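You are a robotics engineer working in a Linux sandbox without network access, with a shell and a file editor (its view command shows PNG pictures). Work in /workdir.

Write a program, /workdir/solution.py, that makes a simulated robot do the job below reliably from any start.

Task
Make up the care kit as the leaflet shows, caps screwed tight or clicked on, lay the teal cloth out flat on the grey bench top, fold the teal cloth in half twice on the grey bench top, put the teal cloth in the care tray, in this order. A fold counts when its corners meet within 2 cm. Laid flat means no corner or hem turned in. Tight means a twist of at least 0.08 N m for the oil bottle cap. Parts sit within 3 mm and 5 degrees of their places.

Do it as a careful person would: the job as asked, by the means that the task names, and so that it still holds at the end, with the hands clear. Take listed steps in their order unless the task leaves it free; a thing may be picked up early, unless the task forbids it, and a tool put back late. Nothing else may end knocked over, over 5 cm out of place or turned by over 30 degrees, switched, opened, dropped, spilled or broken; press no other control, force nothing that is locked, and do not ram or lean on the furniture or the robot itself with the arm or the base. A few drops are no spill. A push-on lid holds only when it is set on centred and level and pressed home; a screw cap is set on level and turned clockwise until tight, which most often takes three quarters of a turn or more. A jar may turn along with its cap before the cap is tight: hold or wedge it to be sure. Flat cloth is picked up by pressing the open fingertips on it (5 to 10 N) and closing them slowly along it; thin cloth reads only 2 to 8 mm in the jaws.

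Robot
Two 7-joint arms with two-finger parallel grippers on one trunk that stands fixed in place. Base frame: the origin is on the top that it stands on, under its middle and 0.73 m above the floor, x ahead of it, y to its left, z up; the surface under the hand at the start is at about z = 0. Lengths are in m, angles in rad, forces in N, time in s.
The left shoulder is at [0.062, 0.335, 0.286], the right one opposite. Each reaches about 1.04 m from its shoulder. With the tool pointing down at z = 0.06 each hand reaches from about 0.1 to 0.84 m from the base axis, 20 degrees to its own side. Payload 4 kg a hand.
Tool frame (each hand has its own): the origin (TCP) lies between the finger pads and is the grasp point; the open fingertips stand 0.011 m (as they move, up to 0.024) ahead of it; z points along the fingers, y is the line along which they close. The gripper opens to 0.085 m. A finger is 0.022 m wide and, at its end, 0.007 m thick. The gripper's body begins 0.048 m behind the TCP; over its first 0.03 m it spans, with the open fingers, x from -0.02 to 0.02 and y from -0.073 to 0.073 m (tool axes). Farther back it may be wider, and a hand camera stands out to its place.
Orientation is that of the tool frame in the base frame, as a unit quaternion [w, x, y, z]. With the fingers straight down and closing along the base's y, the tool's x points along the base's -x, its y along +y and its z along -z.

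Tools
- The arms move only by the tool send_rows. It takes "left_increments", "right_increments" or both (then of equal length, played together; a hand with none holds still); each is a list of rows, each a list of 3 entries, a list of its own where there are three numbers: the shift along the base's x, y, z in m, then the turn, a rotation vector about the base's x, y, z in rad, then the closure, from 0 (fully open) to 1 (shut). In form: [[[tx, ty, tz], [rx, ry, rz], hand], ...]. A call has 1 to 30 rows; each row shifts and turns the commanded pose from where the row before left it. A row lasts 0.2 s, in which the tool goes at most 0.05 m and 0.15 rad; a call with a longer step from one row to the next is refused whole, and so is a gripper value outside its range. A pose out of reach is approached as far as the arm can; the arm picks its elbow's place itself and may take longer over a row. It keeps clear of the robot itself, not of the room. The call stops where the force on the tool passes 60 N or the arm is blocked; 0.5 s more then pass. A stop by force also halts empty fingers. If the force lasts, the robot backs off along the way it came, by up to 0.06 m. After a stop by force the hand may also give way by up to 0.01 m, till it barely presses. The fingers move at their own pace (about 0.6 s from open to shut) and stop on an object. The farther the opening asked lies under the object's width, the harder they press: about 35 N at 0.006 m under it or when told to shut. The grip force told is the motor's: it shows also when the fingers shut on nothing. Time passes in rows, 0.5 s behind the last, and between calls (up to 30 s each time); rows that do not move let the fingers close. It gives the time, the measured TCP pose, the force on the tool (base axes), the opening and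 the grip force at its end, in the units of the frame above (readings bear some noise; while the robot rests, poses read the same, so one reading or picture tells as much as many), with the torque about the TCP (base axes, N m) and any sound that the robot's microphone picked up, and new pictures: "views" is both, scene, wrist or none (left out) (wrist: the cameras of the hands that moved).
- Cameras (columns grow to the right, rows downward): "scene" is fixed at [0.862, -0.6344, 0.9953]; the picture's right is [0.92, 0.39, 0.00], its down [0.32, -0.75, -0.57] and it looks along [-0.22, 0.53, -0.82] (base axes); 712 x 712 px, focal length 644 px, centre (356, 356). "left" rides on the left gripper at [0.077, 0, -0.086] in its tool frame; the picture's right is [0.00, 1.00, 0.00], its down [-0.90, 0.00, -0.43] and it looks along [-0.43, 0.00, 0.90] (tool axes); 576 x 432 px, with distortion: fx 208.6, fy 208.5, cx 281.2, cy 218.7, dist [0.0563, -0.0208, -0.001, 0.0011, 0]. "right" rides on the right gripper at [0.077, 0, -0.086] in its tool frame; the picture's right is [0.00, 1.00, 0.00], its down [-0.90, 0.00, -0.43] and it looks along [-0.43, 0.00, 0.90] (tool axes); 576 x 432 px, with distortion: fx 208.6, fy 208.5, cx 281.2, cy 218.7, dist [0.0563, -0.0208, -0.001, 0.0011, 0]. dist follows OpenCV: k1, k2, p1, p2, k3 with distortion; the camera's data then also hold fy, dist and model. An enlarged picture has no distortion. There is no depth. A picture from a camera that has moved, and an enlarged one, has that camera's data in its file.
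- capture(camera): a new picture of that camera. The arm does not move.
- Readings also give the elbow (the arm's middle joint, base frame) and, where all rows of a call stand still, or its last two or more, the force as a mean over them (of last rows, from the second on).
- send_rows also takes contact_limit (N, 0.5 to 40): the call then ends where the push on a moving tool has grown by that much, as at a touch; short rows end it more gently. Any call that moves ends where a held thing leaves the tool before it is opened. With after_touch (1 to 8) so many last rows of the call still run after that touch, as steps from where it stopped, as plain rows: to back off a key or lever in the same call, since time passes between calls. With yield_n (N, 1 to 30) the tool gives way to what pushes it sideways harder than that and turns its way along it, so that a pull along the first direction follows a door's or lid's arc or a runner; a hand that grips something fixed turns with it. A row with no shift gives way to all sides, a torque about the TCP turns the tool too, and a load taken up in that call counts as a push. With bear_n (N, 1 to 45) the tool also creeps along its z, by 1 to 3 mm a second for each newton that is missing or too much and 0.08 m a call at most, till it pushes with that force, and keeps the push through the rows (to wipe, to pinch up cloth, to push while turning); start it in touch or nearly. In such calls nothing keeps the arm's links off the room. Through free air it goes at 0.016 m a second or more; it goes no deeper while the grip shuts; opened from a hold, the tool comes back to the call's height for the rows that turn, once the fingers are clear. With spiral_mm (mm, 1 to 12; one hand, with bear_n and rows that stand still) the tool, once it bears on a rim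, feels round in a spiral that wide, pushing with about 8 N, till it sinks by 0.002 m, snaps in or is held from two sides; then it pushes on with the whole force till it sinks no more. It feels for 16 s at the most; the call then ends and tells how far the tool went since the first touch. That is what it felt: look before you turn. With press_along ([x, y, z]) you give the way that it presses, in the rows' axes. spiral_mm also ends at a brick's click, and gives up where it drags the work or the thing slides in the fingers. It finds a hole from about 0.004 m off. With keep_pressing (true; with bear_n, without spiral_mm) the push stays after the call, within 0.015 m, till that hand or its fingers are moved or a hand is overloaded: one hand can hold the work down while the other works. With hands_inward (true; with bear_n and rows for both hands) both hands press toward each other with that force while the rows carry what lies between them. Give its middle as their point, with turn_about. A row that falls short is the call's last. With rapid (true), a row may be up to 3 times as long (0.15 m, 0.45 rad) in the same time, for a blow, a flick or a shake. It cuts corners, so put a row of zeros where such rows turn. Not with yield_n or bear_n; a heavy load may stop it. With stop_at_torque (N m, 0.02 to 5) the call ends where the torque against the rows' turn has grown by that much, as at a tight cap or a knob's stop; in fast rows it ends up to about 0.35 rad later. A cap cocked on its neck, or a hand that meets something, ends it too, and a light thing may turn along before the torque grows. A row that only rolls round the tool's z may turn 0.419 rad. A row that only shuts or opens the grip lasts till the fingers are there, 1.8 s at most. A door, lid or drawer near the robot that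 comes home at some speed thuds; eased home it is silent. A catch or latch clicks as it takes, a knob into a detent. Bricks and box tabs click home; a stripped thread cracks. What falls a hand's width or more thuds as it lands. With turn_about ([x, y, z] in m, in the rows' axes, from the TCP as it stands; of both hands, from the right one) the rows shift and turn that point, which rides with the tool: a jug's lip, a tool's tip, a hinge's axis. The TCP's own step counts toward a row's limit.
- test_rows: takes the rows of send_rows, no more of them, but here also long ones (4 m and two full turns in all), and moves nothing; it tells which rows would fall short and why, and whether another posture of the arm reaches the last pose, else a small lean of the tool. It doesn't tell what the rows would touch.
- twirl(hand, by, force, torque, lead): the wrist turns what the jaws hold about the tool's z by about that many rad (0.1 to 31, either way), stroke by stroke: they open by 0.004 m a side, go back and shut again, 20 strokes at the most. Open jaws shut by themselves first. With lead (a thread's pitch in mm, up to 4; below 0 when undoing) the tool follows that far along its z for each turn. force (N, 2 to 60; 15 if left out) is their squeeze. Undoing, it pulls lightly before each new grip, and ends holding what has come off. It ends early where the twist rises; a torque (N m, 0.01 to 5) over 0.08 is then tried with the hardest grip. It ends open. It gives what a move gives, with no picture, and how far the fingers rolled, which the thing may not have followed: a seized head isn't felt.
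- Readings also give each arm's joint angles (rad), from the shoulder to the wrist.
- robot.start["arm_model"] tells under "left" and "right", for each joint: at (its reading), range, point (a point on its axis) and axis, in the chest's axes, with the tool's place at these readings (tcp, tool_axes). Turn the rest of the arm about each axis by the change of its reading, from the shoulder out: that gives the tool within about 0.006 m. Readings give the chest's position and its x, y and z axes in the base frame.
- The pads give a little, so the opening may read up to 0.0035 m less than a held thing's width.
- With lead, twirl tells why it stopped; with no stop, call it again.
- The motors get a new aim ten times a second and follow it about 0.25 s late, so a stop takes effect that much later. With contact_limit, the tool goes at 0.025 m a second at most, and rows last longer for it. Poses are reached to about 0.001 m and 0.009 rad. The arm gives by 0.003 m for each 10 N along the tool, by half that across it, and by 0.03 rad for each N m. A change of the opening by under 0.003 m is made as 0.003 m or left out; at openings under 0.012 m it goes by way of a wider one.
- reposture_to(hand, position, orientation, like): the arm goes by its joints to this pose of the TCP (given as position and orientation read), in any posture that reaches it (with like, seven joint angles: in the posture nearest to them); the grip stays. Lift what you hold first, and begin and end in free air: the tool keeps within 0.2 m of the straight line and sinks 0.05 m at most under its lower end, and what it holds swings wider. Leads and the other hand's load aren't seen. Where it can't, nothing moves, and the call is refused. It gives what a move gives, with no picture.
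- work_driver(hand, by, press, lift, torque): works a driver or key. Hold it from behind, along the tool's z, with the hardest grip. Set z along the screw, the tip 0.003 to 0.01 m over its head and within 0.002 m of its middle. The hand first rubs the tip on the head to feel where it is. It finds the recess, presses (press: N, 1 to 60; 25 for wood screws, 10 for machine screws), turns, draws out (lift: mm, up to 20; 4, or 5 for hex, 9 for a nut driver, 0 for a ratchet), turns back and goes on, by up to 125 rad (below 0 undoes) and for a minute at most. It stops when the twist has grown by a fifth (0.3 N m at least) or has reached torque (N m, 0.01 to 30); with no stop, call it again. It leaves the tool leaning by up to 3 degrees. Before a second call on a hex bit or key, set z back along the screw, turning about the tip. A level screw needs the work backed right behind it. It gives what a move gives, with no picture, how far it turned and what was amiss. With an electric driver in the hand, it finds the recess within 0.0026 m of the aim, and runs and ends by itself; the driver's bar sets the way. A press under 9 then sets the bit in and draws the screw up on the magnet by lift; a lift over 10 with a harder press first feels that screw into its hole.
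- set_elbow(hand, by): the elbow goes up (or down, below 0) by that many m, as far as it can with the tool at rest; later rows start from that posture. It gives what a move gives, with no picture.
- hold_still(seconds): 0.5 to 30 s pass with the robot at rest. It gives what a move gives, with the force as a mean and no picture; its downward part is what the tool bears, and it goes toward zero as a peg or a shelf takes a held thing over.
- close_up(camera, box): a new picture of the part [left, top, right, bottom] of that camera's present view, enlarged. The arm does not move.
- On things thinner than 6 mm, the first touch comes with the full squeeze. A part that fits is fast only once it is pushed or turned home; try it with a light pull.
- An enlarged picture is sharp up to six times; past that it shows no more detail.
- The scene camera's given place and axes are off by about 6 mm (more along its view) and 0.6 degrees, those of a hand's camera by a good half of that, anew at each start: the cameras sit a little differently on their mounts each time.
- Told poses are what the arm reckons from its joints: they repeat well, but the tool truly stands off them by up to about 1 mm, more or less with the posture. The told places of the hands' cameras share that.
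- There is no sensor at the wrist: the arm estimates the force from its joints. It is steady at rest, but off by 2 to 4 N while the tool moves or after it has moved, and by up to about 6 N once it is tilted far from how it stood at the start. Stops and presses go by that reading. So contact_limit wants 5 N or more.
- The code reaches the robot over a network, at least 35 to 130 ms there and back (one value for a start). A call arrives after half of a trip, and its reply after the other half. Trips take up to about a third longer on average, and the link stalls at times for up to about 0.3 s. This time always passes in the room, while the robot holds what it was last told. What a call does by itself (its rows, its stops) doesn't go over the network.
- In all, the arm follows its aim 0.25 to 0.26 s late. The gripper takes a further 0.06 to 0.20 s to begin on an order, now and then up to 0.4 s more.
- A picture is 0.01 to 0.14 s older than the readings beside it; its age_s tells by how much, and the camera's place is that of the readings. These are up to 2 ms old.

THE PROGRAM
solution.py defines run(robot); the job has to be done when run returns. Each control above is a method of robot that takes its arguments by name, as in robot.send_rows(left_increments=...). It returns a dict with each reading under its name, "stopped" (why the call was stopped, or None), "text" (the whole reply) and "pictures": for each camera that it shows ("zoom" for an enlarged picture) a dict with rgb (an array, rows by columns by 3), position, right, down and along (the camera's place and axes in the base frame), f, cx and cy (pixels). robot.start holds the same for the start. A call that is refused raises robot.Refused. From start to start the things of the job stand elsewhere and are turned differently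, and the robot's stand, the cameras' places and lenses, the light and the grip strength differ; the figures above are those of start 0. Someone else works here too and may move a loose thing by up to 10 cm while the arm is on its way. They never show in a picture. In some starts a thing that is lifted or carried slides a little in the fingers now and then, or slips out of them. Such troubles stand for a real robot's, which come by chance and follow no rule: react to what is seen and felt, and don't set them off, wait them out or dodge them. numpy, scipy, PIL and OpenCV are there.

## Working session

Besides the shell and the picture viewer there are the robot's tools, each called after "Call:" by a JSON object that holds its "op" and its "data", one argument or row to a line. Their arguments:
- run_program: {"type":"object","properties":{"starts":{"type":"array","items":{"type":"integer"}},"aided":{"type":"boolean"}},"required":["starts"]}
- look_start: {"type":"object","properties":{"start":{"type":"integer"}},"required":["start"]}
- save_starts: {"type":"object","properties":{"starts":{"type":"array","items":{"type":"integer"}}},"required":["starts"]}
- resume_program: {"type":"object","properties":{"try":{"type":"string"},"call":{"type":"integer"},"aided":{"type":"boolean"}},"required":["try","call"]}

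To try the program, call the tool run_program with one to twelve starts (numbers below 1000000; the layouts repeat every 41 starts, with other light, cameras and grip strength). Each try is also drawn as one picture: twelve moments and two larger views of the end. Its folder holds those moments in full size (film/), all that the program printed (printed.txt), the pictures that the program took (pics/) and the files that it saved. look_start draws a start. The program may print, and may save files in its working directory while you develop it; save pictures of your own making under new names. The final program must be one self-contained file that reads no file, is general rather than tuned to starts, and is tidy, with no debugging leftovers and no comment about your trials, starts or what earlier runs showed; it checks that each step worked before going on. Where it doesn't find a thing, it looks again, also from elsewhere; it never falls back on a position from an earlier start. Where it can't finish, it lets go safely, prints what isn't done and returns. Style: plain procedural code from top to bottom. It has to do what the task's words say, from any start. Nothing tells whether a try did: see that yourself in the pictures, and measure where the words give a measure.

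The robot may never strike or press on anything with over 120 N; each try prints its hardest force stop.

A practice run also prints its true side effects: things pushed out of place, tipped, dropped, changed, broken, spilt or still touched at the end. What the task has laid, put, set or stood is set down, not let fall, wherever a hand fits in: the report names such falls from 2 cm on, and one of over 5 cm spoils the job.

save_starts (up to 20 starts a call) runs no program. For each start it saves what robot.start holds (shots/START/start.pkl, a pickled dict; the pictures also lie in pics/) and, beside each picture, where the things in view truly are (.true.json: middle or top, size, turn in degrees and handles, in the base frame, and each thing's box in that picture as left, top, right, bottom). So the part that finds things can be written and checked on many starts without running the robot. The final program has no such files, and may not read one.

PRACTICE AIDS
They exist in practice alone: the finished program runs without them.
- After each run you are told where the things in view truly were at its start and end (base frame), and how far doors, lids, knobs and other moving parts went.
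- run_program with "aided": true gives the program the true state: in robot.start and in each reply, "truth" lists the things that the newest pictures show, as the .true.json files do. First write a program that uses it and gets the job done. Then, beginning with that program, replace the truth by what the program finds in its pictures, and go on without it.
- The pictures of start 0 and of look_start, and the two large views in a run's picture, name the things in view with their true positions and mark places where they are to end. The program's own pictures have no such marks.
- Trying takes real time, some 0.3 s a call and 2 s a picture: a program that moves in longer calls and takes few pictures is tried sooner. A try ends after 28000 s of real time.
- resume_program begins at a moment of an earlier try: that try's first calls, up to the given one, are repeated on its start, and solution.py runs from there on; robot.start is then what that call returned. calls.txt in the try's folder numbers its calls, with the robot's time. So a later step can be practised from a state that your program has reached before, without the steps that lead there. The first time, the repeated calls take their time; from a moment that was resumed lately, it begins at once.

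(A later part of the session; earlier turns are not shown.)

View /workdir/tmp/m.png

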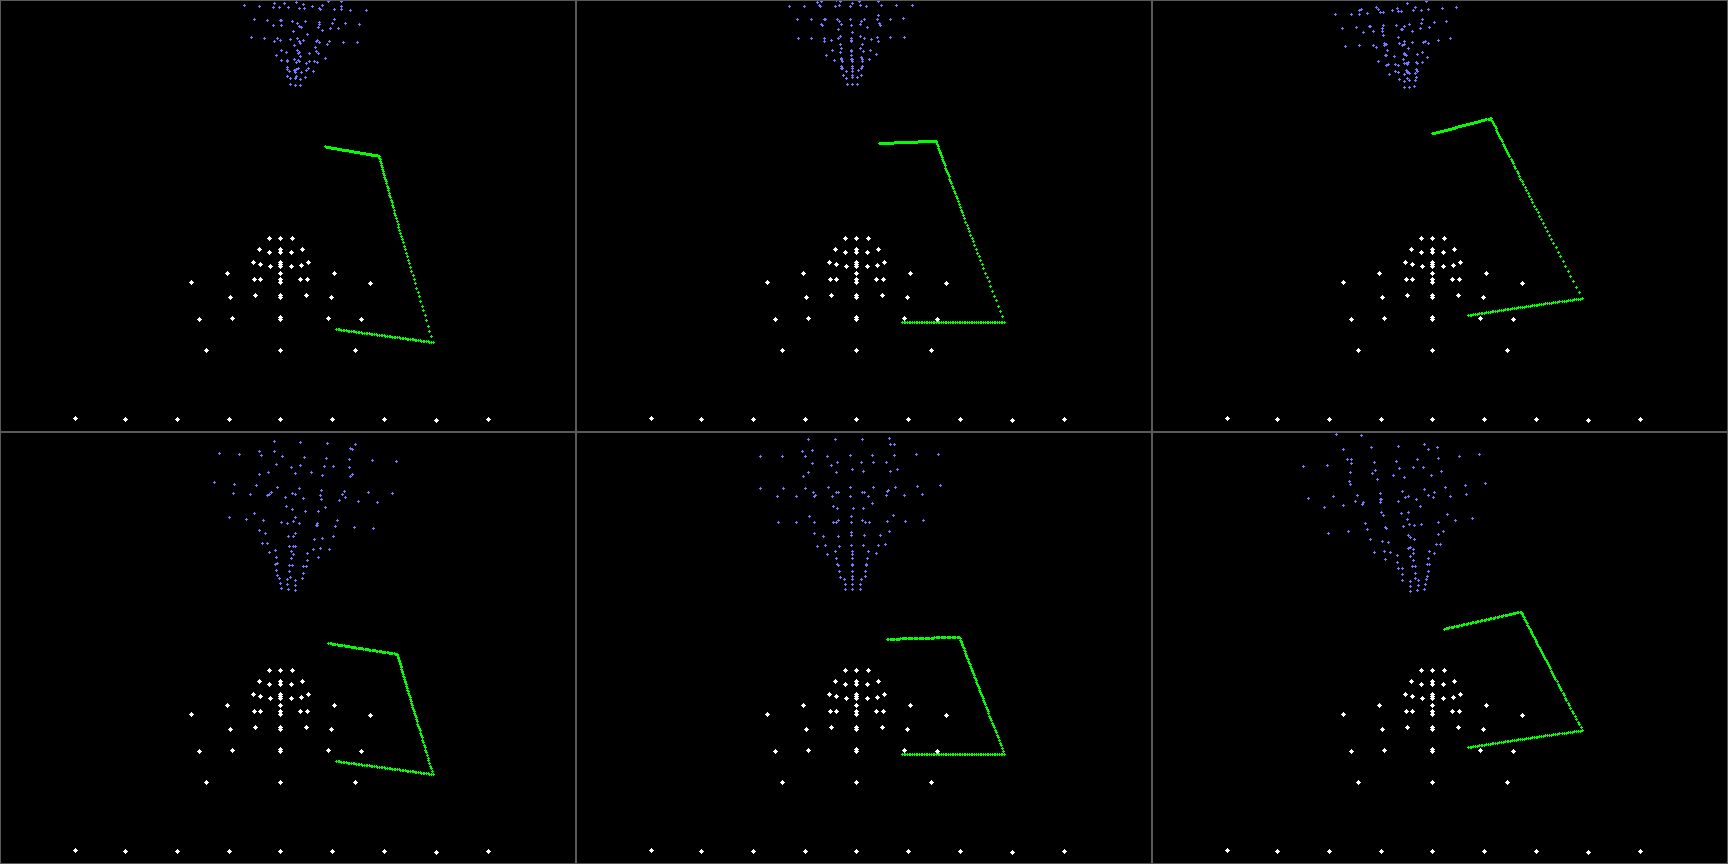

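Call:
{"op": "run_program", "data": {
  "starts": [4,5,6,7,9,10,11,12,13,19,25,29],
  "aided": true
}}

```text
start 4: the program ran to its end; ended at 499 s after 238 calls; force stops 0; side effects: none; picture: runs/036_start4/film.png
truly, at the start (base frame, m): care tray middle [0.547, 0.289, 0.015], turned 79.0 degrees; beeswax tin middle [0.676, 0.497, 0.028], turned 47.0 degrees; wood soap bottle middle [0.524, 0.48, 0.054], turned 148.0 degrees; worktop oil bottle middle [0.399, 0.486, 0.055], turned 165.0 degrees; oil bottle cap middle [0.444, 0.542, 0.017], turned 168.0 degrees; soap bottle cap middle [0.565, 0.589, 0.01], turned -107.0 degrees; beeswax tin lid middle [0.635, 0.621, 0.007], turned -82.0 degrees; teal cloth middle [0.454, 0.006, 0.018], its own corners [[0.498, -0.106, 0.006], [0.486, -0.003, 0.001], [0.355, 0.081, 0.009], [0.433, -0.05, 0.038]], 25% lying open; grey bench top top [0.34, 0.112, 0.0], turned 90.0 degrees; care tray top [0.581, 0.283, 0.006], turned 79.0 degrees; worktop care leaflet middle [0.26, 0.112, 0.133], turned 90.0 degrees; care goods board middle [0.556, 0.498, 0.004], turned 90.0 degrees; beige shorts middle [0.217, 0.555, 0.037], its own corners (two of the hem, then the upper outer ends) [[0.226, 0.606, 0.005], [0.106, 0.599, 0.005], [0.093, 0.49, 0.009], [0.243, 0.465, 0.007]], the middle of its top edge [0.139, 0.537, 0.005], 19% lying open; clothes tub middle [0.205, 0.56, 0.03], turned 180.0 degrees; laser bracket middle [0.76, 0.723, 0.311], slid to -0.0 (shut 0.0, open 0.16)
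truly, at the end (base frame, m): care tray middle [0.547, 0.289, 0.015], turned 79.0 degrees; beeswax tin middle [0.676, 0.497, 0.028], turned 47.0 degrees; wood soap bottle middle [0.524, 0.48, 0.054], turned 148.0 degrees; worktop oil bottle middle [0.399, 0.486, 0.055], turned 165.0 degrees; oil bottle cap middle [0.444, 0.542, 0.017], turned 168.0 degrees; soap bottle cap middle [0.565, 0.589, 0.01], turned -107.0 degrees; beeswax tin lid middle [0.635, 0.621, 0.007], turned -82.0 degrees; teal cloth middle [0.594, 0.275, 0.013], its own corners [[0.648, 0.197, 0.011], [0.59, 0.257, 0.014], [0.65, 0.197, 0.013], [0.647, 0.198, 0.012]], 24% lying open; grey bench top top [0.34, 0.112, 0.0], turned 90.0 degrees; care tray top [0.581, 0.283, 0.006], turned 79.0 degrees; worktop care leaflet middle [0.26, 0.112, 0.133], turned 90.0 degrees; care goods board middle [0.556, 0.498, 0.004], turned 90.0 degrees
truly, parts that move: laser bracket slides from 0 (shut) to 160 (open) mm: -0 at the start, -0 to -0 on the way, -0 at the end; laser pole crank turns from 0 (shut) to 2880 (open) degrees: -0 at the start, -0 to -0 on the way, -0 at the end; spares carton right bottom flap turns from 90 (shut) to 0 (open) degrees: -0 at the start, -0 to -0 on the way, -0 at the end; spares carton back bottom flap turns from 90 (shut) to 0 (open) degrees: 0 at the start, 0 to 0 on the way, 0 at the end; spares carton left wall turns from 90 (shut) to 0 (open) degrees: 2 at the start, 2 to 2 on the way, 2 at the end; pilot drill battery release button slides from 0 (shut) to 4 (open) mm: -0 at the start, -0 to -0 on the way, -0 at the end; spares carton front bottom flap turns from 90 (shut) to 0 (open) degrees: 0 at the start, 0 to 0 on the way, 0 at the end; spares carton left bottom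 flap turns from 90 (shut) to 0 (open) degrees: 0 at the start, 0 to 0 on the way, 0 at the end

start 5: the program ran to its end; ended at 415 s after 187 calls; force stops 0; side effects: none; picture: runs/036_start5/film.png
truly, at the start (base frame, m): care tray middle [0.534, 0.25, 0.015], turned 101.0 degrees; beeswax tin middle [0.697, 0.447, 0.026], turned 86.0 degrees; wood soap bottle middle [0.547, 0.444, 0.054], turned 148.0 degrees; worktop oil bottle middle [0.401, 0.467, 0.054], turned -114.0 degrees; oil bottle cap middle [0.448, 0.572, 0.014], turned -20.0 degrees; soap bottle cap middle [0.549, 0.612, 0.01], turned 23.0 degrees; beeswax tin lid middle [0.526, 0.541, 0.015], turned 91.0 degrees; teal cloth middle [0.479, -0.003, 0.016], its own corners [[0.531, -0.113, 0.004], [0.513, -0.013, 0.001], [0.389, 0.047, 0.001], [0.424, -0.035, 0.006]], 25% lying open; grey bench top top [0.34, 0.113, 0.0], turned 90.0 degrees; care tray top [0.568, 0.257, 0.006], turned 101.0 degrees; worktop care leaflet middle [0.26, 0.112, 0.133], turned 90.0 degrees; care goods board middle [0.56, 0.5, 0.004], turned 90.0 degrees; beige shorts middle [0.216, 0.555, 0.037], its own corners (two of the hem, then the upper outer ends) [[0.226, 0.606, 0.005], [0.106, 0.599, 0.005], [0.093, 0.49, 0.009], [0.243, 0.465, 0.007]], the middle of its top edge [0.138, 0.537, 0.005], 19% lying open; clothes tub middle [0.204, 0.561, 0.03], turned 180.0 degrees
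truly, at the end (base frame, m): care tray middle [0.534, 0.25, 0.015], turned 101.0 degrees; beeswax tin middle [0.697, 0.447, 0.026], turned 86.0 degrees; wood soap bottle middle [0.547, 0.444, 0.054], turned 148.0 degrees; worktop oil bottle middle [0.401, 0.467, 0.054], turned -114.0 degrees; oil bottle cap middle [0.448, 0.572, 0.014], turned -20.0 degrees; soap bottle cap middle [0.549, 0.612, 0.01], turned 23.0 degrees; beeswax tin lid middle [0.526, 0.541, 0.015], turned 91.0 degrees; teal cloth middle [0.486, -0.131, 0.003], its own corners [[0.63, -0.28, 0.01], [0.626, 0.007, 0.008], [0.353, 0.013, 0.004], [0.339, -0.26, 0.007]], 92% lying open; grey bench top top [0.34, 0.113, 0.0], turned 90.0 degrees; care tray top [0.568, 0.257, 0.006], turned 101.0 degrees; worktop care leaflet middle [0.26, 0.112, 0.133], turned 90.0 degrees
truly, parts that move: laser bracket slides from 0 (shut) to 160 (open) mm: -0 at the start, -0 to -0 on the way, -0 at the end; laser pole crank turns from 0 (shut) to 2880 (open) degrees: -0 at the start, -0 to -0 on the way, -0 at the end; pilot drill battery release button slides from 0 (shut) to 4 (open) mm: -0 at the start, -0 to -0 on the way, -0 at the end

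start 6: the program ran to its end; ended at 516 s after 246 calls; force stops 0; side effects: none; picture: runs/036_start6/film.png
truly, at the start (base frame, m): care tray middle [0.565, 0.266, 0.015], turned 81.0 degrees; beeswax tin middle [0.698, 0.479, 0.026], turned 78.0 degrees; wood soap bottle middle [0.566, 0.442, 0.054], turned -159.0 degrees; worktop oil bottle middle [0.401, 0.467, 0.054], turned -12.0 degrees; oil bottle cap middle [0.466, 0.534, 0.017], turned 45.0 degrees; soap bottle cap middle [0.526, 0.544, 0.018], turned -31.0 degrees; beeswax tin lid middle [0.633, 0.587, 0.011], turned 16.0 degrees; teal cloth middle [0.567, 0.026, 0.016], its own corners [[0.6, -0.09, 0.003], [0.59, 0.004, 0.001], [0.478, 0.131, 0.001], [0.566, -0.004, 0.04]], 21% lying open; grey bench top top [0.34, 0.113, 0.0], turned 90.0 degrees; care tray top [0.6, 0.26, 0.006], turned 81.0 degrees; worktop care leaflet middle [0.26, 0.112, 0.133], turned 90.0 degrees; care goods board middle [0.56, 0.5, 0.004], turned 90.0 degrees; beige shorts middle [0.216, 0.555, 0.037], its own corners (two of the hem, then the upper outer ends) [[0.226, 0.606, 0.005], [0.106, 0.599, 0.005], [0.093, 0.49, 0.009], [0.243, 0.465, 0.007]], the middle of its top edge [0.138, 0.537, 0.005], 19% lying open; clothes tub middle [0.204, 0.561, 0.03], turned 180.0 degrees; laser bracket middle [0.76, 0.723, 0.311], slid to -0.0 (shut 0.0, open 0.16)
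truly, at the end (base frame, m): care tray middle [0.565, 0.266, 0.015], turned 81.0 degrees; beeswax tin middle [0.698, 0.479, 0.026], turned 78.0 degrees; wood soap bottle middle [0.566, 0.442, 0.054], turned -159.0 degrees; worktop oil bottle middle [0.401, 0.467, 0.054], turned -12.0 degrees; oil bottle cap middle [0.466, 0.534, 0.017], turned 45.0 degrees; soap bottle cap middle [0.526, 0.544, 0.018], turned -31.0 degrees; beeswax tin lid middle [0.633, 0.587, 0.011], turned 16.0 degrees; teal cloth middle [0.608, 0.259, 0.011], its own corners [[0.642, 0.178, 0.019], [0.645, 0.179, 0.018], [0.674, 0.173, 0.01], [0.66, 0.173, 0.026]], 27% lying open; grey bench top top [0.34, 0.113, 0.0], turned 90.0 degrees; care tray top [0.6, 0.26, 0.006], turned 81.0 degrees; worktop care leaflet middle [0.26, 0.112, 0.133], turned 90.0 degrees; care goods board middle [0.56, 0.5, 0.004], turned 90.0 degrees
truly, parts that move: laser bracket slides from 0 (shut) to 160 (open) mm: -0 at the start, -0 to -0 on the way, -0 at the end; laser pole crank turns from 0 (shut) to 2880 (open) degrees: -0 at the start, -0 to -0 on the way, -0 at the end; blue quick clamp release tab slides from 0 (shut) to 4 (open) mm: -0 at the start, -0 to -0 on the way, -0 at the end

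start 7: the program ran to its end; ended at 463 s after 223 calls; force stops 0; side effects: none; picture: runs/036_start7/film.png
truly, at the start (base frame, m): care tray middle [0.522, 0.293, 0.015], turned 90.0 degrees; beeswax tin middle [0.696, 0.457, 0.026], turned -31.0 degrees; wood soap bottle middle [0.56, 0.464, 0.054], turned 90.0 degrees; worktop oil bottle middle [0.476, 0.464, 0.061], turned 90.0 degrees; oil bottle cap middle [0.476, 0.538, 0.017], turned 90.0 degrees; soap bottle cap middle [0.536, 0.602, 0.01], turned 90.0 degrees; beeswax tin lid middle [0.624, 0.617, 0.007], turned 33.0 degrees; teal cloth middle [0.499, 0.015, 0.018], its own corners [[0.541, -0.095, 0.001], [0.521, 0.005, 0.002], [0.387, 0.109, 0.001], [0.567, 0.026, 0.01]], 23% lying open; grey bench top top [0.34, 0.113, 0.0], turned 90.0 degrees; care tray top [0.557, 0.293, 0.006], turned 90.0 degrees; worktop care leaflet middle [0.26, 0.112, 0.133], turned 90.0 degrees; care goods board middle [0.56, 0.5, 0.004], turned 90.0 degrees; laser bracket middle [0.76, 0.723, 0.311], slid to -0.0 (shut 0.0, open 0.16); beige shorts middle [0.217, 0.555, 0.037], its own corners (two of the hem, then the upper outer ends) [[0.226, 0.606, 0.005], [0.107, 0.599, 0.005], [0.094, 0.49, 0.009], [0.244, 0.465, 0.007]], the middle of its top edge [0.139, 0.536, 0.005], 19% lying open; clothes tub middle [0.205, 0.561, 0.03], turned -180.0 degrees; blue quick clamp release tab middle [0.507, 0.941, 0.163], slid to -0.0 (shut 0.0, open 0.004)
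truly, at the end (base frame, m): care tray middle [0.522, 0.293, 0.015], turned 90.0 degrees; beeswax tin middle [0.696, 0.457, 0.026], turned -31.0 degrees; wood soap bottle middle [0.56, 0.464, 0.054], turned 90.0 degrees; worktop oil bottle middle [0.476, 0.464, 0.061], turned 90.0 degrees; oil bottle cap middle [0.476, 0.538, 0.017], turned 90.0 degrees; soap bottle cap middle [0.536, 0.602, 0.01], turned 90.0 degrees; beeswax tin lid middle [0.624, 0.617, 0.007], turned 33.0 degrees; teal cloth middle [0.557, -0.191, 0.014], its own corners [[0.583, -0.123, 0.011], [0.47, -0.175, 0.001], [0.568, -0.224, 0.001], [0.614, -0.136, 0.015]], 29% lying open; grey bench top top [0.34, 0.113, 0.0], turned 90.0 degrees; care tray top [0.557, 0.293, 0.006], turned 90.0 degrees; worktop care leaflet middle [0.26, 0.112, 0.133], turned 90.0 degrees
truly, parts that move: laser bracket slides from 0 (shut) to 160 (open) mm: -0 at the start, -0 to -0 on the way, -0 at the end; blue quick clamp release tab slides from 0 (shut) to 4 (open) mm: -0 at the start, -0 to -0 on the way, -0 at the end; laser pole crank turns from 0 (shut) to 2880 (open) degrees: -0 at the start, -0 to -0 on the way, -0 at the end; pilot drill battery release button slides from 0 (shut) to 4 (open) mm: -0 at the start, -0 to -0 on the way, -0 at the end

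start 9: the program ran to its end; ended at 449 s after 222 calls; force stops 0; side effects: none; picture: runs/036_start9/film.png
truly, at the start (base frame, m): care tray middle [0.555, 0.289, 0.015], turned 91.0 degrees; beeswax tin middle [0.591, 0.459, 0.028], turned 144.0 degrees; wood soap bottle middle [0.654, 0.535, 0.054], turned -179.0 degrees; worktop oil bottle middle [0.4, 0.446, 0.055], turned 111.0 degrees; oil bottle cap middle [0.515, 0.481, 0.017], turned -146.0 degrees; soap bottle cap middle [0.56, 0.538, 0.018], turned 90.0 degrees; beeswax tin lid middle [0.575, 0.616, 0.007], turned -131.0 degrees; teal cloth middle [0.511, 0.011, 0.019], its own corners [[0.533, -0.102, 0.001], [0.51, 0.001, 0.001], [0.423, 0.113, 0.001], [0.561, -0.009, 0.024]], 21% lying open; grey bench top top [0.34, 0.113, 0.0], turned 90.0 degrees; care tray top [0.59, 0.29, 0.006], turned 91.0 degrees; worktop care leaflet middle [0.26, 0.112, 0.133], turned 90.0 degrees; beige shorts middle [0.217, 0.555, 0.037], its own corners (two of the hem, then the upper outer ends) [[0.226, 0.606, 0.005], [0.106, 0.599, 0.005], [0.093, 0.49, 0.009], [0.243, 0.465, 0.007]], the middle of its top edge [0.138, 0.537, 0.005], 19% lying open; care goods board middle [0.56, 0.5, 0.004], turned 90.0 degrees; clothes tub middle [0.204, 0.561, 0.03], turned 180.0 degrees; laser bracket middle [0.76, 0.723, 0.311], slid to -0.0 (shut 0.0, open 0.16)
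truly, at the end (base frame, m): care tray middle [0.555, 0.289, 0.015], turned 91.0 degrees; beeswax tin middle [0.591, 0.459, 0.028], turned 144.0 degrees; wood soap bottle middle [0.654, 0.535, 0.054], turned -179.0 degrees; worktop oil bottle middle [0.4, 0.446, 0.055], turned 111.0 degrees; oil bottle cap middle [0.515, 0.481, 0.017], turned -146.0 degrees; soap bottle cap middle [0.56, 0.538, 0.018], turned 90.0 degrees; beeswax tin lid middle [0.575, 0.616, 0.007], turned -131.0 degrees; teal cloth middle [0.622, -0.045, 0.009], its own corners [[0.699, -0.153, 0.001], [0.667, -0.169, 0.001], [0.471, -0.031, 0.001], [0.685, 0.119, 0.004]], 48% lying open; grey bench top top [0.34, 0.113, 0.0], turned 90.0 degrees; care tray top [0.59, 0.29, 0.006], turned 91.0 degrees; worktop care leaflet middle [0.26, 0.112, 0.133], turned 90.0 degrees
truly, parts that move: laser bracket slides from 0 (shut) to 160 (open) mm: -0 at the start, -0 to -0 on the way, -0 at the end; laser pole crank turns from 0 (shut) to 2880 (open) degrees: -0 at the start, -0 to -0 on the way, -0 at the end; pilot drill battery release button slides from 0 (shut) to 4 (open) mm: -0 at the start, -0 to -0 on the way, -0 at the end

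start 10: the program ran to its end; ended at 310 s after 150 calls; force stops 0; side effects: none; picture: runs/036_start10/film.png
truly, at the start (base frame, m): care tray middle [0.54, 0.288, 0.015], turned 63.0 degrees; beeswax tin middle [0.671, 0.487, 0.028], turned 104.0 degrees; wood soap bottle middle [0.547, 0.495, 0.054], turned 35.0 degrees; worktop oil bottle middle [0.401, 0.506, 0.052], turned -91.0 degrees; oil bottle cap middle [0.429, 0.596, 0.014], turned -126.0 degrees; soap bottle cap middle [0.585, 0.589, 0.018], turned -153.0 degrees; beeswax tin lid middle [0.615, 0.667, 0.007], turned 3.0 degrees; teal cloth middle [0.499, 0.055, 0.018], its own corners [[0.555, -0.057, 0.005], [0.519, 0.048, 0.001], [0.397, 0.102, 0.001], [0.512, 0.039, 0.048]], 20% lying open; grey bench top top [0.34, 0.163, 0.0], turned 90.0 degrees; care tray top [0.571, 0.272, 0.006], turned 63.0 degrees; worktop care leaflet middle [0.26, 0.162, 0.133], turned 90.0 degrees; care goods board middle [0.559, 0.545, 0.004], turned 86.0 degrees; laser bracket middle [0.76, 0.773, 0.311], slid to -0.0 (shut 0.0, open 0.16); beige shorts middle [0.216, 0.605, 0.037], its own corners (two of the hem, then the upper outer ends) [[0.226, 0.656, 0.005], [0.105, 0.649, 0.005], [0.093, 0.54, 0.009], [0.243, 0.515, 0.007]], the middle of its top edge [0.138, 0.587, 0.005], 19% lying open; clothes tub middle [0.204, 0.611, 0.03], turned 180.0 degrees
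truly, at the end (base frame, m): care tray middle [0.54, 0.288, 0.015], turned 63.0 degrees; beeswax tin middle [0.671, 0.487, 0.028], turned 104.0 degrees; wood soap bottle middle [0.547, 0.495, 0.054], turned 35.0 degrees; worktop oil bottle middle [0.401, 0.506, 0.052], turned -91.0 degrees; oil bottle cap middle [0.429, 0.596, 0.014], turned -126.0 degrees; soap bottle cap middle [0.585, 0.589, 0.018], turned -153.0 degrees; beeswax tin lid middle [0.615, 0.667, 0.007], turned 3.0 degrees; teal cloth middle [0.484, -0.113, 0.008], its own corners [[0.471, -0.242, 0.012], [0.534, -0.178, 0.001], [0.588, 0.042, 0.001], [0.441, -0.069, 0.001]], 57% lying open; grey bench top top [0.34, 0.163, 0.0], turned 90.0 degrees; care tray top [0.571, 0.272, 0.006], turned 63.0 degrees; worktop care leaflet middle [0.26, 0.162, 0.133], turned 90.0 degrees
truly, parts that move: laser bracket slides from 0 (shut) to 160 (open) mm: -0 at the start, -0 to -0 on the way, -0 at the end

start 11: the program ran to its end; ended at 514 s after 247 calls; force stops 0; side effects: none; picture: runs/036_start11/film.png
truly, at the start (base frame, m): care tray middle [0.52, 0.302, 0.015], turned 89.0 degrees; beeswax tin middle [0.644, 0.468, 0.028], turned 90.0 degrees; wood soap bottle middle [0.527, 0.443, 0.054], turned 24.0 degrees; worktop oil bottle middle [0.466, 0.451, 0.061], turned -93.0 degrees; oil bottle cap middle [0.454, 0.559, 0.017], turned 8.0 degrees; soap bottle cap middle [0.549, 0.511, 0.018], turned 104.0 degrees; beeswax tin lid middle [0.527, 0.619, 0.007], turned -61.0 degrees; teal cloth middle [0.523, -0.009, 0.018], its own corners [[0.571, -0.115, 0.001], [0.532, -0.025, 0.003], [0.434, 0.071, 0.001], [0.485, -0.03, 0.001]], 22% lying open; grey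 bench top top [0.34, 0.112, 0.0], turned 90.0 degrees; care tray top [0.555, 0.301, 0.006], turned 89.0 degrees; worktop care leaflet middle [0.26, 0.112, 0.133], turned 90.0 degrees; care goods board middle [0.56, 0.5, 0.004], turned 90.0 degrees; beige shorts middle [0.217, 0.555, 0.037], its own corners (two of the hem, then the upper outer ends) [[0.227, 0.606, 0.005], [0.107, 0.599, 0.005], [0.095, 0.49, 0.009], [0.244, 0.465, 0.007]], the middle of its top edge [0.14, 0.536, 0.005], 19% lying open; laser bracket middle [0.76, 0.723, 0.311], slid to -0.0 (shut 0.0, open 0.16); clothes tub middle [0.205, 0.561, 0.03], turned 180.0 degrees; blue quick clamp middle [0.495, 0.934, 0.163], turned 90.0 degrees
truly, at the end (base frame, m): care tray middle [0.52, 0.302, 0.015], turned 89.0 degrees; beeswax tin middle [0.643, 0.469, 0.028], turned 90.0 degrees; wood soap bottle middle [0.527, 0.443, 0.054], turned 24.0 degrees; worktop oil bottle middle [0.466, 0.451, 0.061], turned -93.0 degrees; oil bottle cap middle [0.454, 0.559, 0.017], turned 8.0 degrees; soap bottle cap middle [0.549, 0.511, 0.018], turned 104.0 degrees; beeswax tin lid middle [0.527, 0.619, 0.007], turned -61.0 degrees; teal cloth middle [0.554, 0.291, 0.017], its own corners [[0.498, 0.242, 0.019], [0.625, 0.234, 0.017], [0.644, 0.222, 0.014], [0.638, 0.233, 0.015]], 30% lying open; grey bench top top [0.34, 0.112, 0.0], turned 90.0 degrees; care tray top [0.555, 0.301, 0.006], turned 89.0 degrees; worktop care leaflet middle [0.26, 0.112, 0.133], turned 90.0 degrees; care goods board middle [0.56, 0.5, 0.004], turned 90.0 degrees
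truly, parts that move: laser bracket slides from 0 (shut) to 160 (open) mm: -0 at the start, -0 to -0 on the way, -0 at the end; blue quick clamp release tab slides from 0 (shut) to 4 (open) mm: -0 at the start, -0 to -0 on the way, -0 at the end; laser pole crank turns from 0 (shut) to 2880 (open) degrees: -0 at the start, -0 to -0 on the way, -0 at the end; spares carton front bottom flap turns from 90 (shut) to 0 (open) degrees: 0 at the start, 0 to 0 on the way, 0 at the end; pilot drill battery release button slides from 0 (shut) to 4 (open) mm: -0 at the start, -0 to -0 on the way, -0 at the end

start 12: the program ran to its end; ended at 478 s after 236 calls; force stops 0; side effects: none; picture: runs/036_start12/film.png
truly, at the start (base frame, m): care tray middle [0.516, 0.238, 0.015], turned -85.0 degrees; beeswax tin middle [0.689, 0.518, 0.026], turned 75.0 degrees; wood soap bottle middle [0.526, 0.443, 0.054], turned 168.0 degrees; worktop oil bottle middle [0.62, 0.442, 0.061], turned 21.0 degrees; oil bottle cap middle [0.456, 0.483, 0.017], turned 159.0 degrees; soap bottle cap middle [0.6, 0.614, 0.01], turned -81.0 degrees; beeswax tin lid middle [0.537, 0.541, 0.015], turned -49.0 degrees; teal cloth middle [0.502, -0.002, 0.02], its own corners [[0.537, -0.11, 0.001], [0.511, -0.012, 0.002], [0.402, 0.063, 0.001], [0.544, -0.01, 0.04]], 19% lying open; grey bench top top [0.34, 0.113, 0.0], turned 90.0 degrees; care tray top [0.481, 0.235, 0.006], turned -85.0 degrees; worktop care leaflet middle [0.26, 0.112, 0.133], turned 90.0 degrees; care goods board middle [0.552, 0.497, 0.004], turned 88.0 degrees; beige shorts middle [0.217, 0.555, 0.037], its own corners (two of the hem, then the upper outer ends) [[0.226, 0.606, 0.005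], [0.107, 0.599, 0.005], [0.094, 0.49, 0.009], [0.244, 0.465, 0.007]], the middle of its top edge [0.139, 0.536, 0.005], 19% lying open; clothes tub middle [0.205, 0.561, 0.03], turned -180.0 degrees; laser bracket middle [0.76, 0.723, 0.311], slid to -0.0 (shut 0.0, open 0.16)
truly, at the end (base frame, m): care tray middle [0.516, 0.238, 0.015], turned -85.0 degrees; beeswax tin middle [0.689, 0.518, 0.026], turned 75.0 degrees; wood soap bottle middle [0.526, 0.443, 0.054], turned 168.0 degrees; worktop oil bottle middle [0.62, 0.442, 0.061], turned 21.0 degrees; oil bottle cap middle [0.456, 0.483, 0.017], turned 159.0 degrees; soap bottle cap middle [0.6, 0.614, 0.01], turned -81.0 degrees; beeswax tin lid middle [0.537, 0.541, 0.015], turned -49.0 degrees; teal cloth middle [0.476, -0.105, 0.006], its own corners [[0.531, 0.035, 0.002], [0.527, -0.257, 0.001], [0.552, -0.23, 0.003], [0.508, 0.04, 0.005]], 40% lying open; grey bench top top [0.34, 0.113, 0.0], turned 90.0 degrees; care tray top [0.481, 0.235, 0.006], turned -85.0 degrees; worktop care leaflet middle [0.26, 0.112, 0.133], turned 90.0 degrees
truly, parts that move: laser bracket slides from 0 (shut) to 160 (open) mm: -0 at the start, -0 to -0 on the way, -0 at the end; laser pole crank turns from 0 (shut) to 2880 (open) degrees: -0 at the start, -0 to -0 on the way, -0 at the end; blue quick clamp release tab slides from 0 (shut) to 4 (open) mm: -0 at the start, -0 to -0 on the way, -0 at the end

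start 13: the program ran to its end; ended at 503 s after 244 calls; force stops 0; side effects: none; picture: runs/036_start13/film.png
truly, at the start (base frame, m): care tray middle [0.547, 0.239, 0.015], turned -6.0 degrees; beeswax tin middle [0.655, 0.446, 0.028], turned -129.0 degrees; wood soap bottle middle [0.538, 0.443, 0.054], turned -13.0 degrees; worktop oil bottle middle [0.475, 0.48, 0.061], turned 153.0 degrees; oil bottle cap middle [0.467, 0.572, 0.014], turned -67.0 degrees; soap bottle cap middle [0.545, 0.548, 0.018], turned -145.0 degrees; beeswax tin lid middle [0.613, 0.582, 0.011], turned -4.0 degrees; teal cloth middle [0.588, 0.032, 0.022], its own corners [[0.641, -0.058, 0.001], [0.612, 0.039, 0.001], [0.487, 0.11, 0.001], [0.633, 0.023, 0.045]], 16% lying open; grey bench top top [0.34, 0.113, 0.0], turned 90.0 degrees; care tray top [0.543, 0.204, 0.006], turned -6.0 degrees; worktop care leaflet middle [0.26, 0.112, 0.133], turned 90.0 degrees; care goods board middle [0.56, 0.5, 0.004], turned 90.0 degrees; laser bracket middle [0.76, 0.723, 0.311], slid to -0.0 (shut 0.0, open 0.16); beige shorts middle [0.217, 0.555, 0.037], its own corners (two of the hem, then the upper outer ends) [[0.226, 0.606, 0.005], [0.107, 0.599, 0.005], [0.094, 0.49, 0.009], [0.244, 0.465, 0.007]], the middle of its top edge [0.139, 0.536, 0.005], 19% lying open; clothes tub middle [0.205, 0.561, 0.03], turned -180.0 degrees
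truly, at the end (base frame, m): care tray middle [0.547, 0.239, 0.015], turned -6.0 degrees; beeswax tin middle [0.655, 0.446, 0.028], turned -129.0 degrees; wood soap bottle middle [0.538, 0.443, 0.054], turned -13.0 degrees; worktop oil bottle middle [0.475, 0.48, 0.061], turned 153.0 degrees; oil bottle cap middle [0.467, 0.572, 0.014], turned -67.0 degrees; soap bottle cap middle [0.545, 0.548, 0.018], turned -145.0 degrees; beeswax tin lid middle [0.613, 0.582, 0.011], turned -4.0 degrees; teal cloth middle [0.553, 0.189, 0.01], its own corners [[0.601, 0.119, 0.023], [0.624, 0.131, 0.018], [0.621, 0.114, 0.009], [0.597, 0.117, 0.023]], 26% lying open; grey bench top top [0.34, 0.113, 0.0], turned 90.0 degrees; care tray top [0.543, 0.204, 0.006], turned -6.0 degrees; worktop care leaflet middle [0.26, 0.112, 0.133], turned 90.0 degrees
truly, parts that move: laser bracket slides from 0 (shut) to 160 (open) mm: -0 at the start, -0 to -0 on the way, -0 at the end; laser pole crank turns from 0 (shut) to 2880 (open) degrees: -0 at the start, -0 to -0 on the way, -0 at the end; blue quick clamp release tab slides from 0 (shut) to 4 (open) mm: -0 at the start, -0 to -0 on the way, -0 at the end

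start 19: the program ran to its end; ended at 507 s after 241 calls; force stops 0; side effects: none; picture: runs/036_start19/film.png
truly, at the start (base frame, m): care tray middle [0.55, 0.252, 0.015], turned 68.0 degrees; beeswax tin middle [0.68, 0.455, 0.028], turned 34.0 degrees; wood soap bottle middle [0.579, 0.461, 0.054], turned 91.0 degrees; worktop oil bottle middle [0.459, 0.472, 0.061], turned 150.0 degrees; oil bottle cap middle [0.494, 0.534, 0.017], turned 91.0 degrees; soap bottle cap middle [0.524, 0.617, 0.01], turned 46.0 degrees; beeswax tin lid middle [0.616, 0.617, 0.007], turned 44.0 degrees; teal cloth middle [0.513, 0.007, 0.017], its own corners [[0.561, -0.107, 0.003], [0.548, -0.007, 0.001], [0.413, 0.085, 0.001], [0.501, -0.027, 0.025]], 22% lying open; grey bench top top [0.34, 0.112, 0.0], turned 90.0 degrees; care tray top [0.582, 0.239, 0.006], turned 68.0 degrees; worktop care leaflet middle [0.26, 0.112, 0.133], turned 90.0 degrees; care goods board middle [0.579, 0.497, 0.004], turned 91.0 degrees; beige shorts middle [0.217, 0.555, 0.037], its own corners (two of the hem, then the upper outer ends) [[0.227, 0.606, 0.005], [0.107, 0.599, 0.005], [0.095, 0.49, 0.009], [0.244, 0.465, 0.007]], the middle of its top edge [0.14, 0.536, 0.005], 19% lying open; clothes tub middle [0.205, 0.561, 0.03], turned 180.0 degrees; laser bracket middle [0.76, 0.723, 0.311], slid to -0.0 (shut 0.0, open 0.16)
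truly, at the end (base frame, m): care tray middle [0.551, 0.253, 0.015], turned 68.0 degrees; beeswax tin middle [0.68, 0.455, 0.028], turned 34.0 degrees; wood soap bottle middle [0.579, 0.461, 0.054], turned 91.0 degrees; worktop oil bottle middle [0.459, 0.472, 0.061], turned 150.0 degrees; oil bottle cap middle [0.494, 0.534, 0.017], turned 91.0 degrees; soap bottle cap middle [0.524, 0.617, 0.01], turned 46.0 degrees; beeswax tin lid middle [0.616, 0.617, 0.007], turned 44.0 degrees; teal cloth middle [0.619, 0.273, 0.018], its own corners [[0.655, 0.195, 0.012], [0.671, 0.209, 0.024], [0.68, 0.219, 0.04], [0.668, 0.201, 0.008]], 24% lying open; grey bench top top [0.34, 0.112, 0.0], turned 90.0 degrees; care tray top [0.583, 0.24, 0.006], turned 68.0 degrees; worktop care leaflet middle [0.26, 0.112, 0.133], turned 90.0 degrees; care goods board middle [0.579, 0.497, 0.004], turned 91.0 degrees
truly, parts that move: laser bracket slides from 0 (shut) to 160 (open) mm: -0 at the start, -0 to -0 on the way, -0 at the end; laser pole crank turns from 0 (shut) to 2880 (open) degrees: -0 at the start, -0 to -0 on the way, -0 at the end; blue quick clamp release tab slides from 0 (shut) to 4 (open) mm: -0 at the start, -0 to -0 on the way, -0 at the end

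start 25: the program ran to its end; ended at 465 s after 226 calls; force stops 0; side effects: none; picture: runs/036_start25/film.png
truly, at the start (base frame, m): care tray middle [0.554, 0.339, 0.015], turned 91.0 degrees; beeswax tin middle [0.644, 0.518, 0.028], turned 90.0 degrees; wood soap bottle middle [0.56, 0.514, 0.054], turned 90.0 degrees; worktop oil bottle middle [0.476, 0.514, 0.061], turned 90.0 degrees; oil bottle cap middle [0.44, 0.577, 0.017], turned 58.0 degrees; soap bottle cap middle [0.615, 0.67, 0.01], turned 98.0 degrees; beeswax tin lid middle [0.527, 0.603, 0.015], turned 2.0 degrees; teal cloth middle [0.567, 0.066, 0.017], its own corners [[0.602, -0.055, 0.002], [0.595, 0.049, 0.001], [0.47, 0.14, 0.001], [0.519, 0.035, 0.001]], 23% lying open; grey bench top top [0.34, 0.163, 0.0], turned 90.0 degrees; care tray top [0.589, 0.339, 0.006], turned 91.0 degrees; care goods board middle [0.56, 0.55, 0.004], turned 90.0 degrees; worktop care leaflet middle [0.26, 0.162, 0.133], turned 90.0 degrees; beige shorts middle [0.217, 0.605, 0.037], its own corners (two of the hem, then the upper outer ends) [[0.226, 0.656, 0.005], [0.107, 0.649, 0.005], [0.094, 0.54, 0.009], [0.244, 0.515, 0.007]], the middle of its top edge [0.139, 0.586, 0.005], 19% lying open; laser bracket middle [0.76, 0.773, 0.311], slid to -0.0 (shut 0.0, open 0.16); clothes tub middle [0.205, 0.611, 0.03], turned -180.0 degrees; blue quick clamp release tab middle [0.507, 0.991, 0.163], slid to -0.0 (shut 0.0, open 0.004)
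truly, at the end (base frame, m): care tray middle [0.554, 0.339, 0.015], turned 91.0 degrees; beeswax tin middle [0.644, 0.518, 0.028], turned 90.0 degrees; wood soap bottle middle [0.56, 0.514, 0.054], turned 90.0 degrees; worktop oil bottle middle [0.476, 0.514, 0.061], turned 90.0 degrees; oil bottle cap middle [0.44, 0.577, 0.017], turned 58.0 degrees; soap bottle cap middle [0.615, 0.67, 0.01], turned 98.0 degrees; beeswax tin lid middle [0.527, 0.603, 0.015], turned 2.0 degrees; teal cloth middle [0.528, 0.062, 0.012], its own corners [[0.576, -0.002, 0.002], [0.582, -0.011, 0.003], [0.54, -0.023, 0.001], [0.531, 0.007, 0.001]], 20% lying open; grey bench top top [0.34, 0.163, 0.0], turned 90.0 degrees; care tray top [0.589, 0.339, 0.006], turned 91.0 degrees; worktop care leaflet middle [0.26, 0.162, 0.133], turned 90.0 degrees
truly, parts that move: laser bracket slides from 0 (shut) to 160 (open) mm: -0 at the start, -0 to -0 on the way, -0 at the end; blue quick clamp release tab slides from 0 (shut) to 4 (open) mm: -0 at the start, -0 to -0 on the way, -0 at the end; laser pole crank turns from 0 (shut) to 2880 (open) degrees: -0 at the start, -0 to -0 on the way, -0 at the end

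start 29: the program ran to its end; ended at 444 s after 205 calls; force stops 0; side effects: none; picture: runs/036_start29/film.png
truly, at the start (base frame, m): care tray middle [0.549, 0.266, 0.015], turned 8.0 degrees; beeswax tin middle [0.676, 0.493, 0.028], turned 33.0 degrees; wood soap bottle middle [0.554, 0.451, 0.054], turned -161.0 degrees; worktop oil bottle middle [0.397, 0.518, 0.054], turned -90.0 degrees; oil bottle cap middle [0.494, 0.573, 0.014], turned -172.0 degrees; soap bottle cap middle [0.567, 0.589, 0.013], turned -1.0 degrees; beeswax tin lid middle [0.64, 0.586, 0.011], turned -61.0 degrees; teal cloth middle [0.575, 0.013, 0.018], its own corners [[0.641, -0.086, 0.001], [0.6, 0.0, 0.002], [0.46, 0.068, 0.001], [0.631, 0.044, 0.001]], 23% lying open; grey bench top top [0.34, 0.113, 0.0], turned 90.0 degrees; care tray top [0.553, 0.232, 0.006], turned 8.0 degrees; worktop care leaflet middle [0.26, 0.112, 0.133], turned 90.0 degrees; care goods board middle [0.56, 0.5, 0.004], turned 90.0 degrees; beige shorts middle [0.216, 0.555, 0.037], its own corners (two of the hem, then the upper outer ends) [[0.226, 0.606, 0.005], [0.105, 0.599, 0.005], [0.093, 0.49, 0.009], [0.243, 0.466, 0.007]], the middle of its top edge [0.138, 0.537, 0.005], 19% lying open; clothes tub middle [0.204, 0.561, 0.03], turned -180.0 degrees
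truly, at the end (base frame, m): care tray middle [0.549, 0.266, 0.015], turned 8.0 degrees; beeswax tin middle [0.676, 0.493, 0.028], turned 33.0 degrees; wood soap bottle middle [0.554, 0.451, 0.054], turned -161.0 degrees; worktop oil bottle middle [0.397, 0.518, 0.054], turned -90.0 degrees; oil bottle cap middle [0.494, 0.573, 0.014], turned -172.0 degrees; soap bottle cap middle [0.567, 0.589, 0.013], turned -1.0 degrees; beeswax tin lid middle [0.64, 0.586, 0.011], turned -61.0 degrees; teal cloth middle [0.551, -0.289, 0.016], its own corners [[0.588, -0.235, 0.002], [0.524, -0.254, 0.001], [0.531, -0.209, 0.001], [0.518, -0.179, 0.001]], 22% lying open; grey bench top top [0.34, 0.113, 0.0], turned 90.0 degrees; care tray top [0.553, 0.232, 0.006], turned 8.0 degrees; worktop care leaflet middle [0.26, 0.112, 0.133], turned 90.0 degrees
truly, parts that move: laser bracket slides from 0 (shut) to 160 (open) mm: -0 at the start, -0 to -0 on the way, -0 at the end; laser pole crank turns from 0 (shut) to 2880 (open) degrees: -0 at the start, -0 to -0 on the way, -0 at the end; blue quick clamp release tab slides from 0 (shut) to 4 (open) mm: -0 at the start, -0 to -0 on the way, -0 at the end
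```

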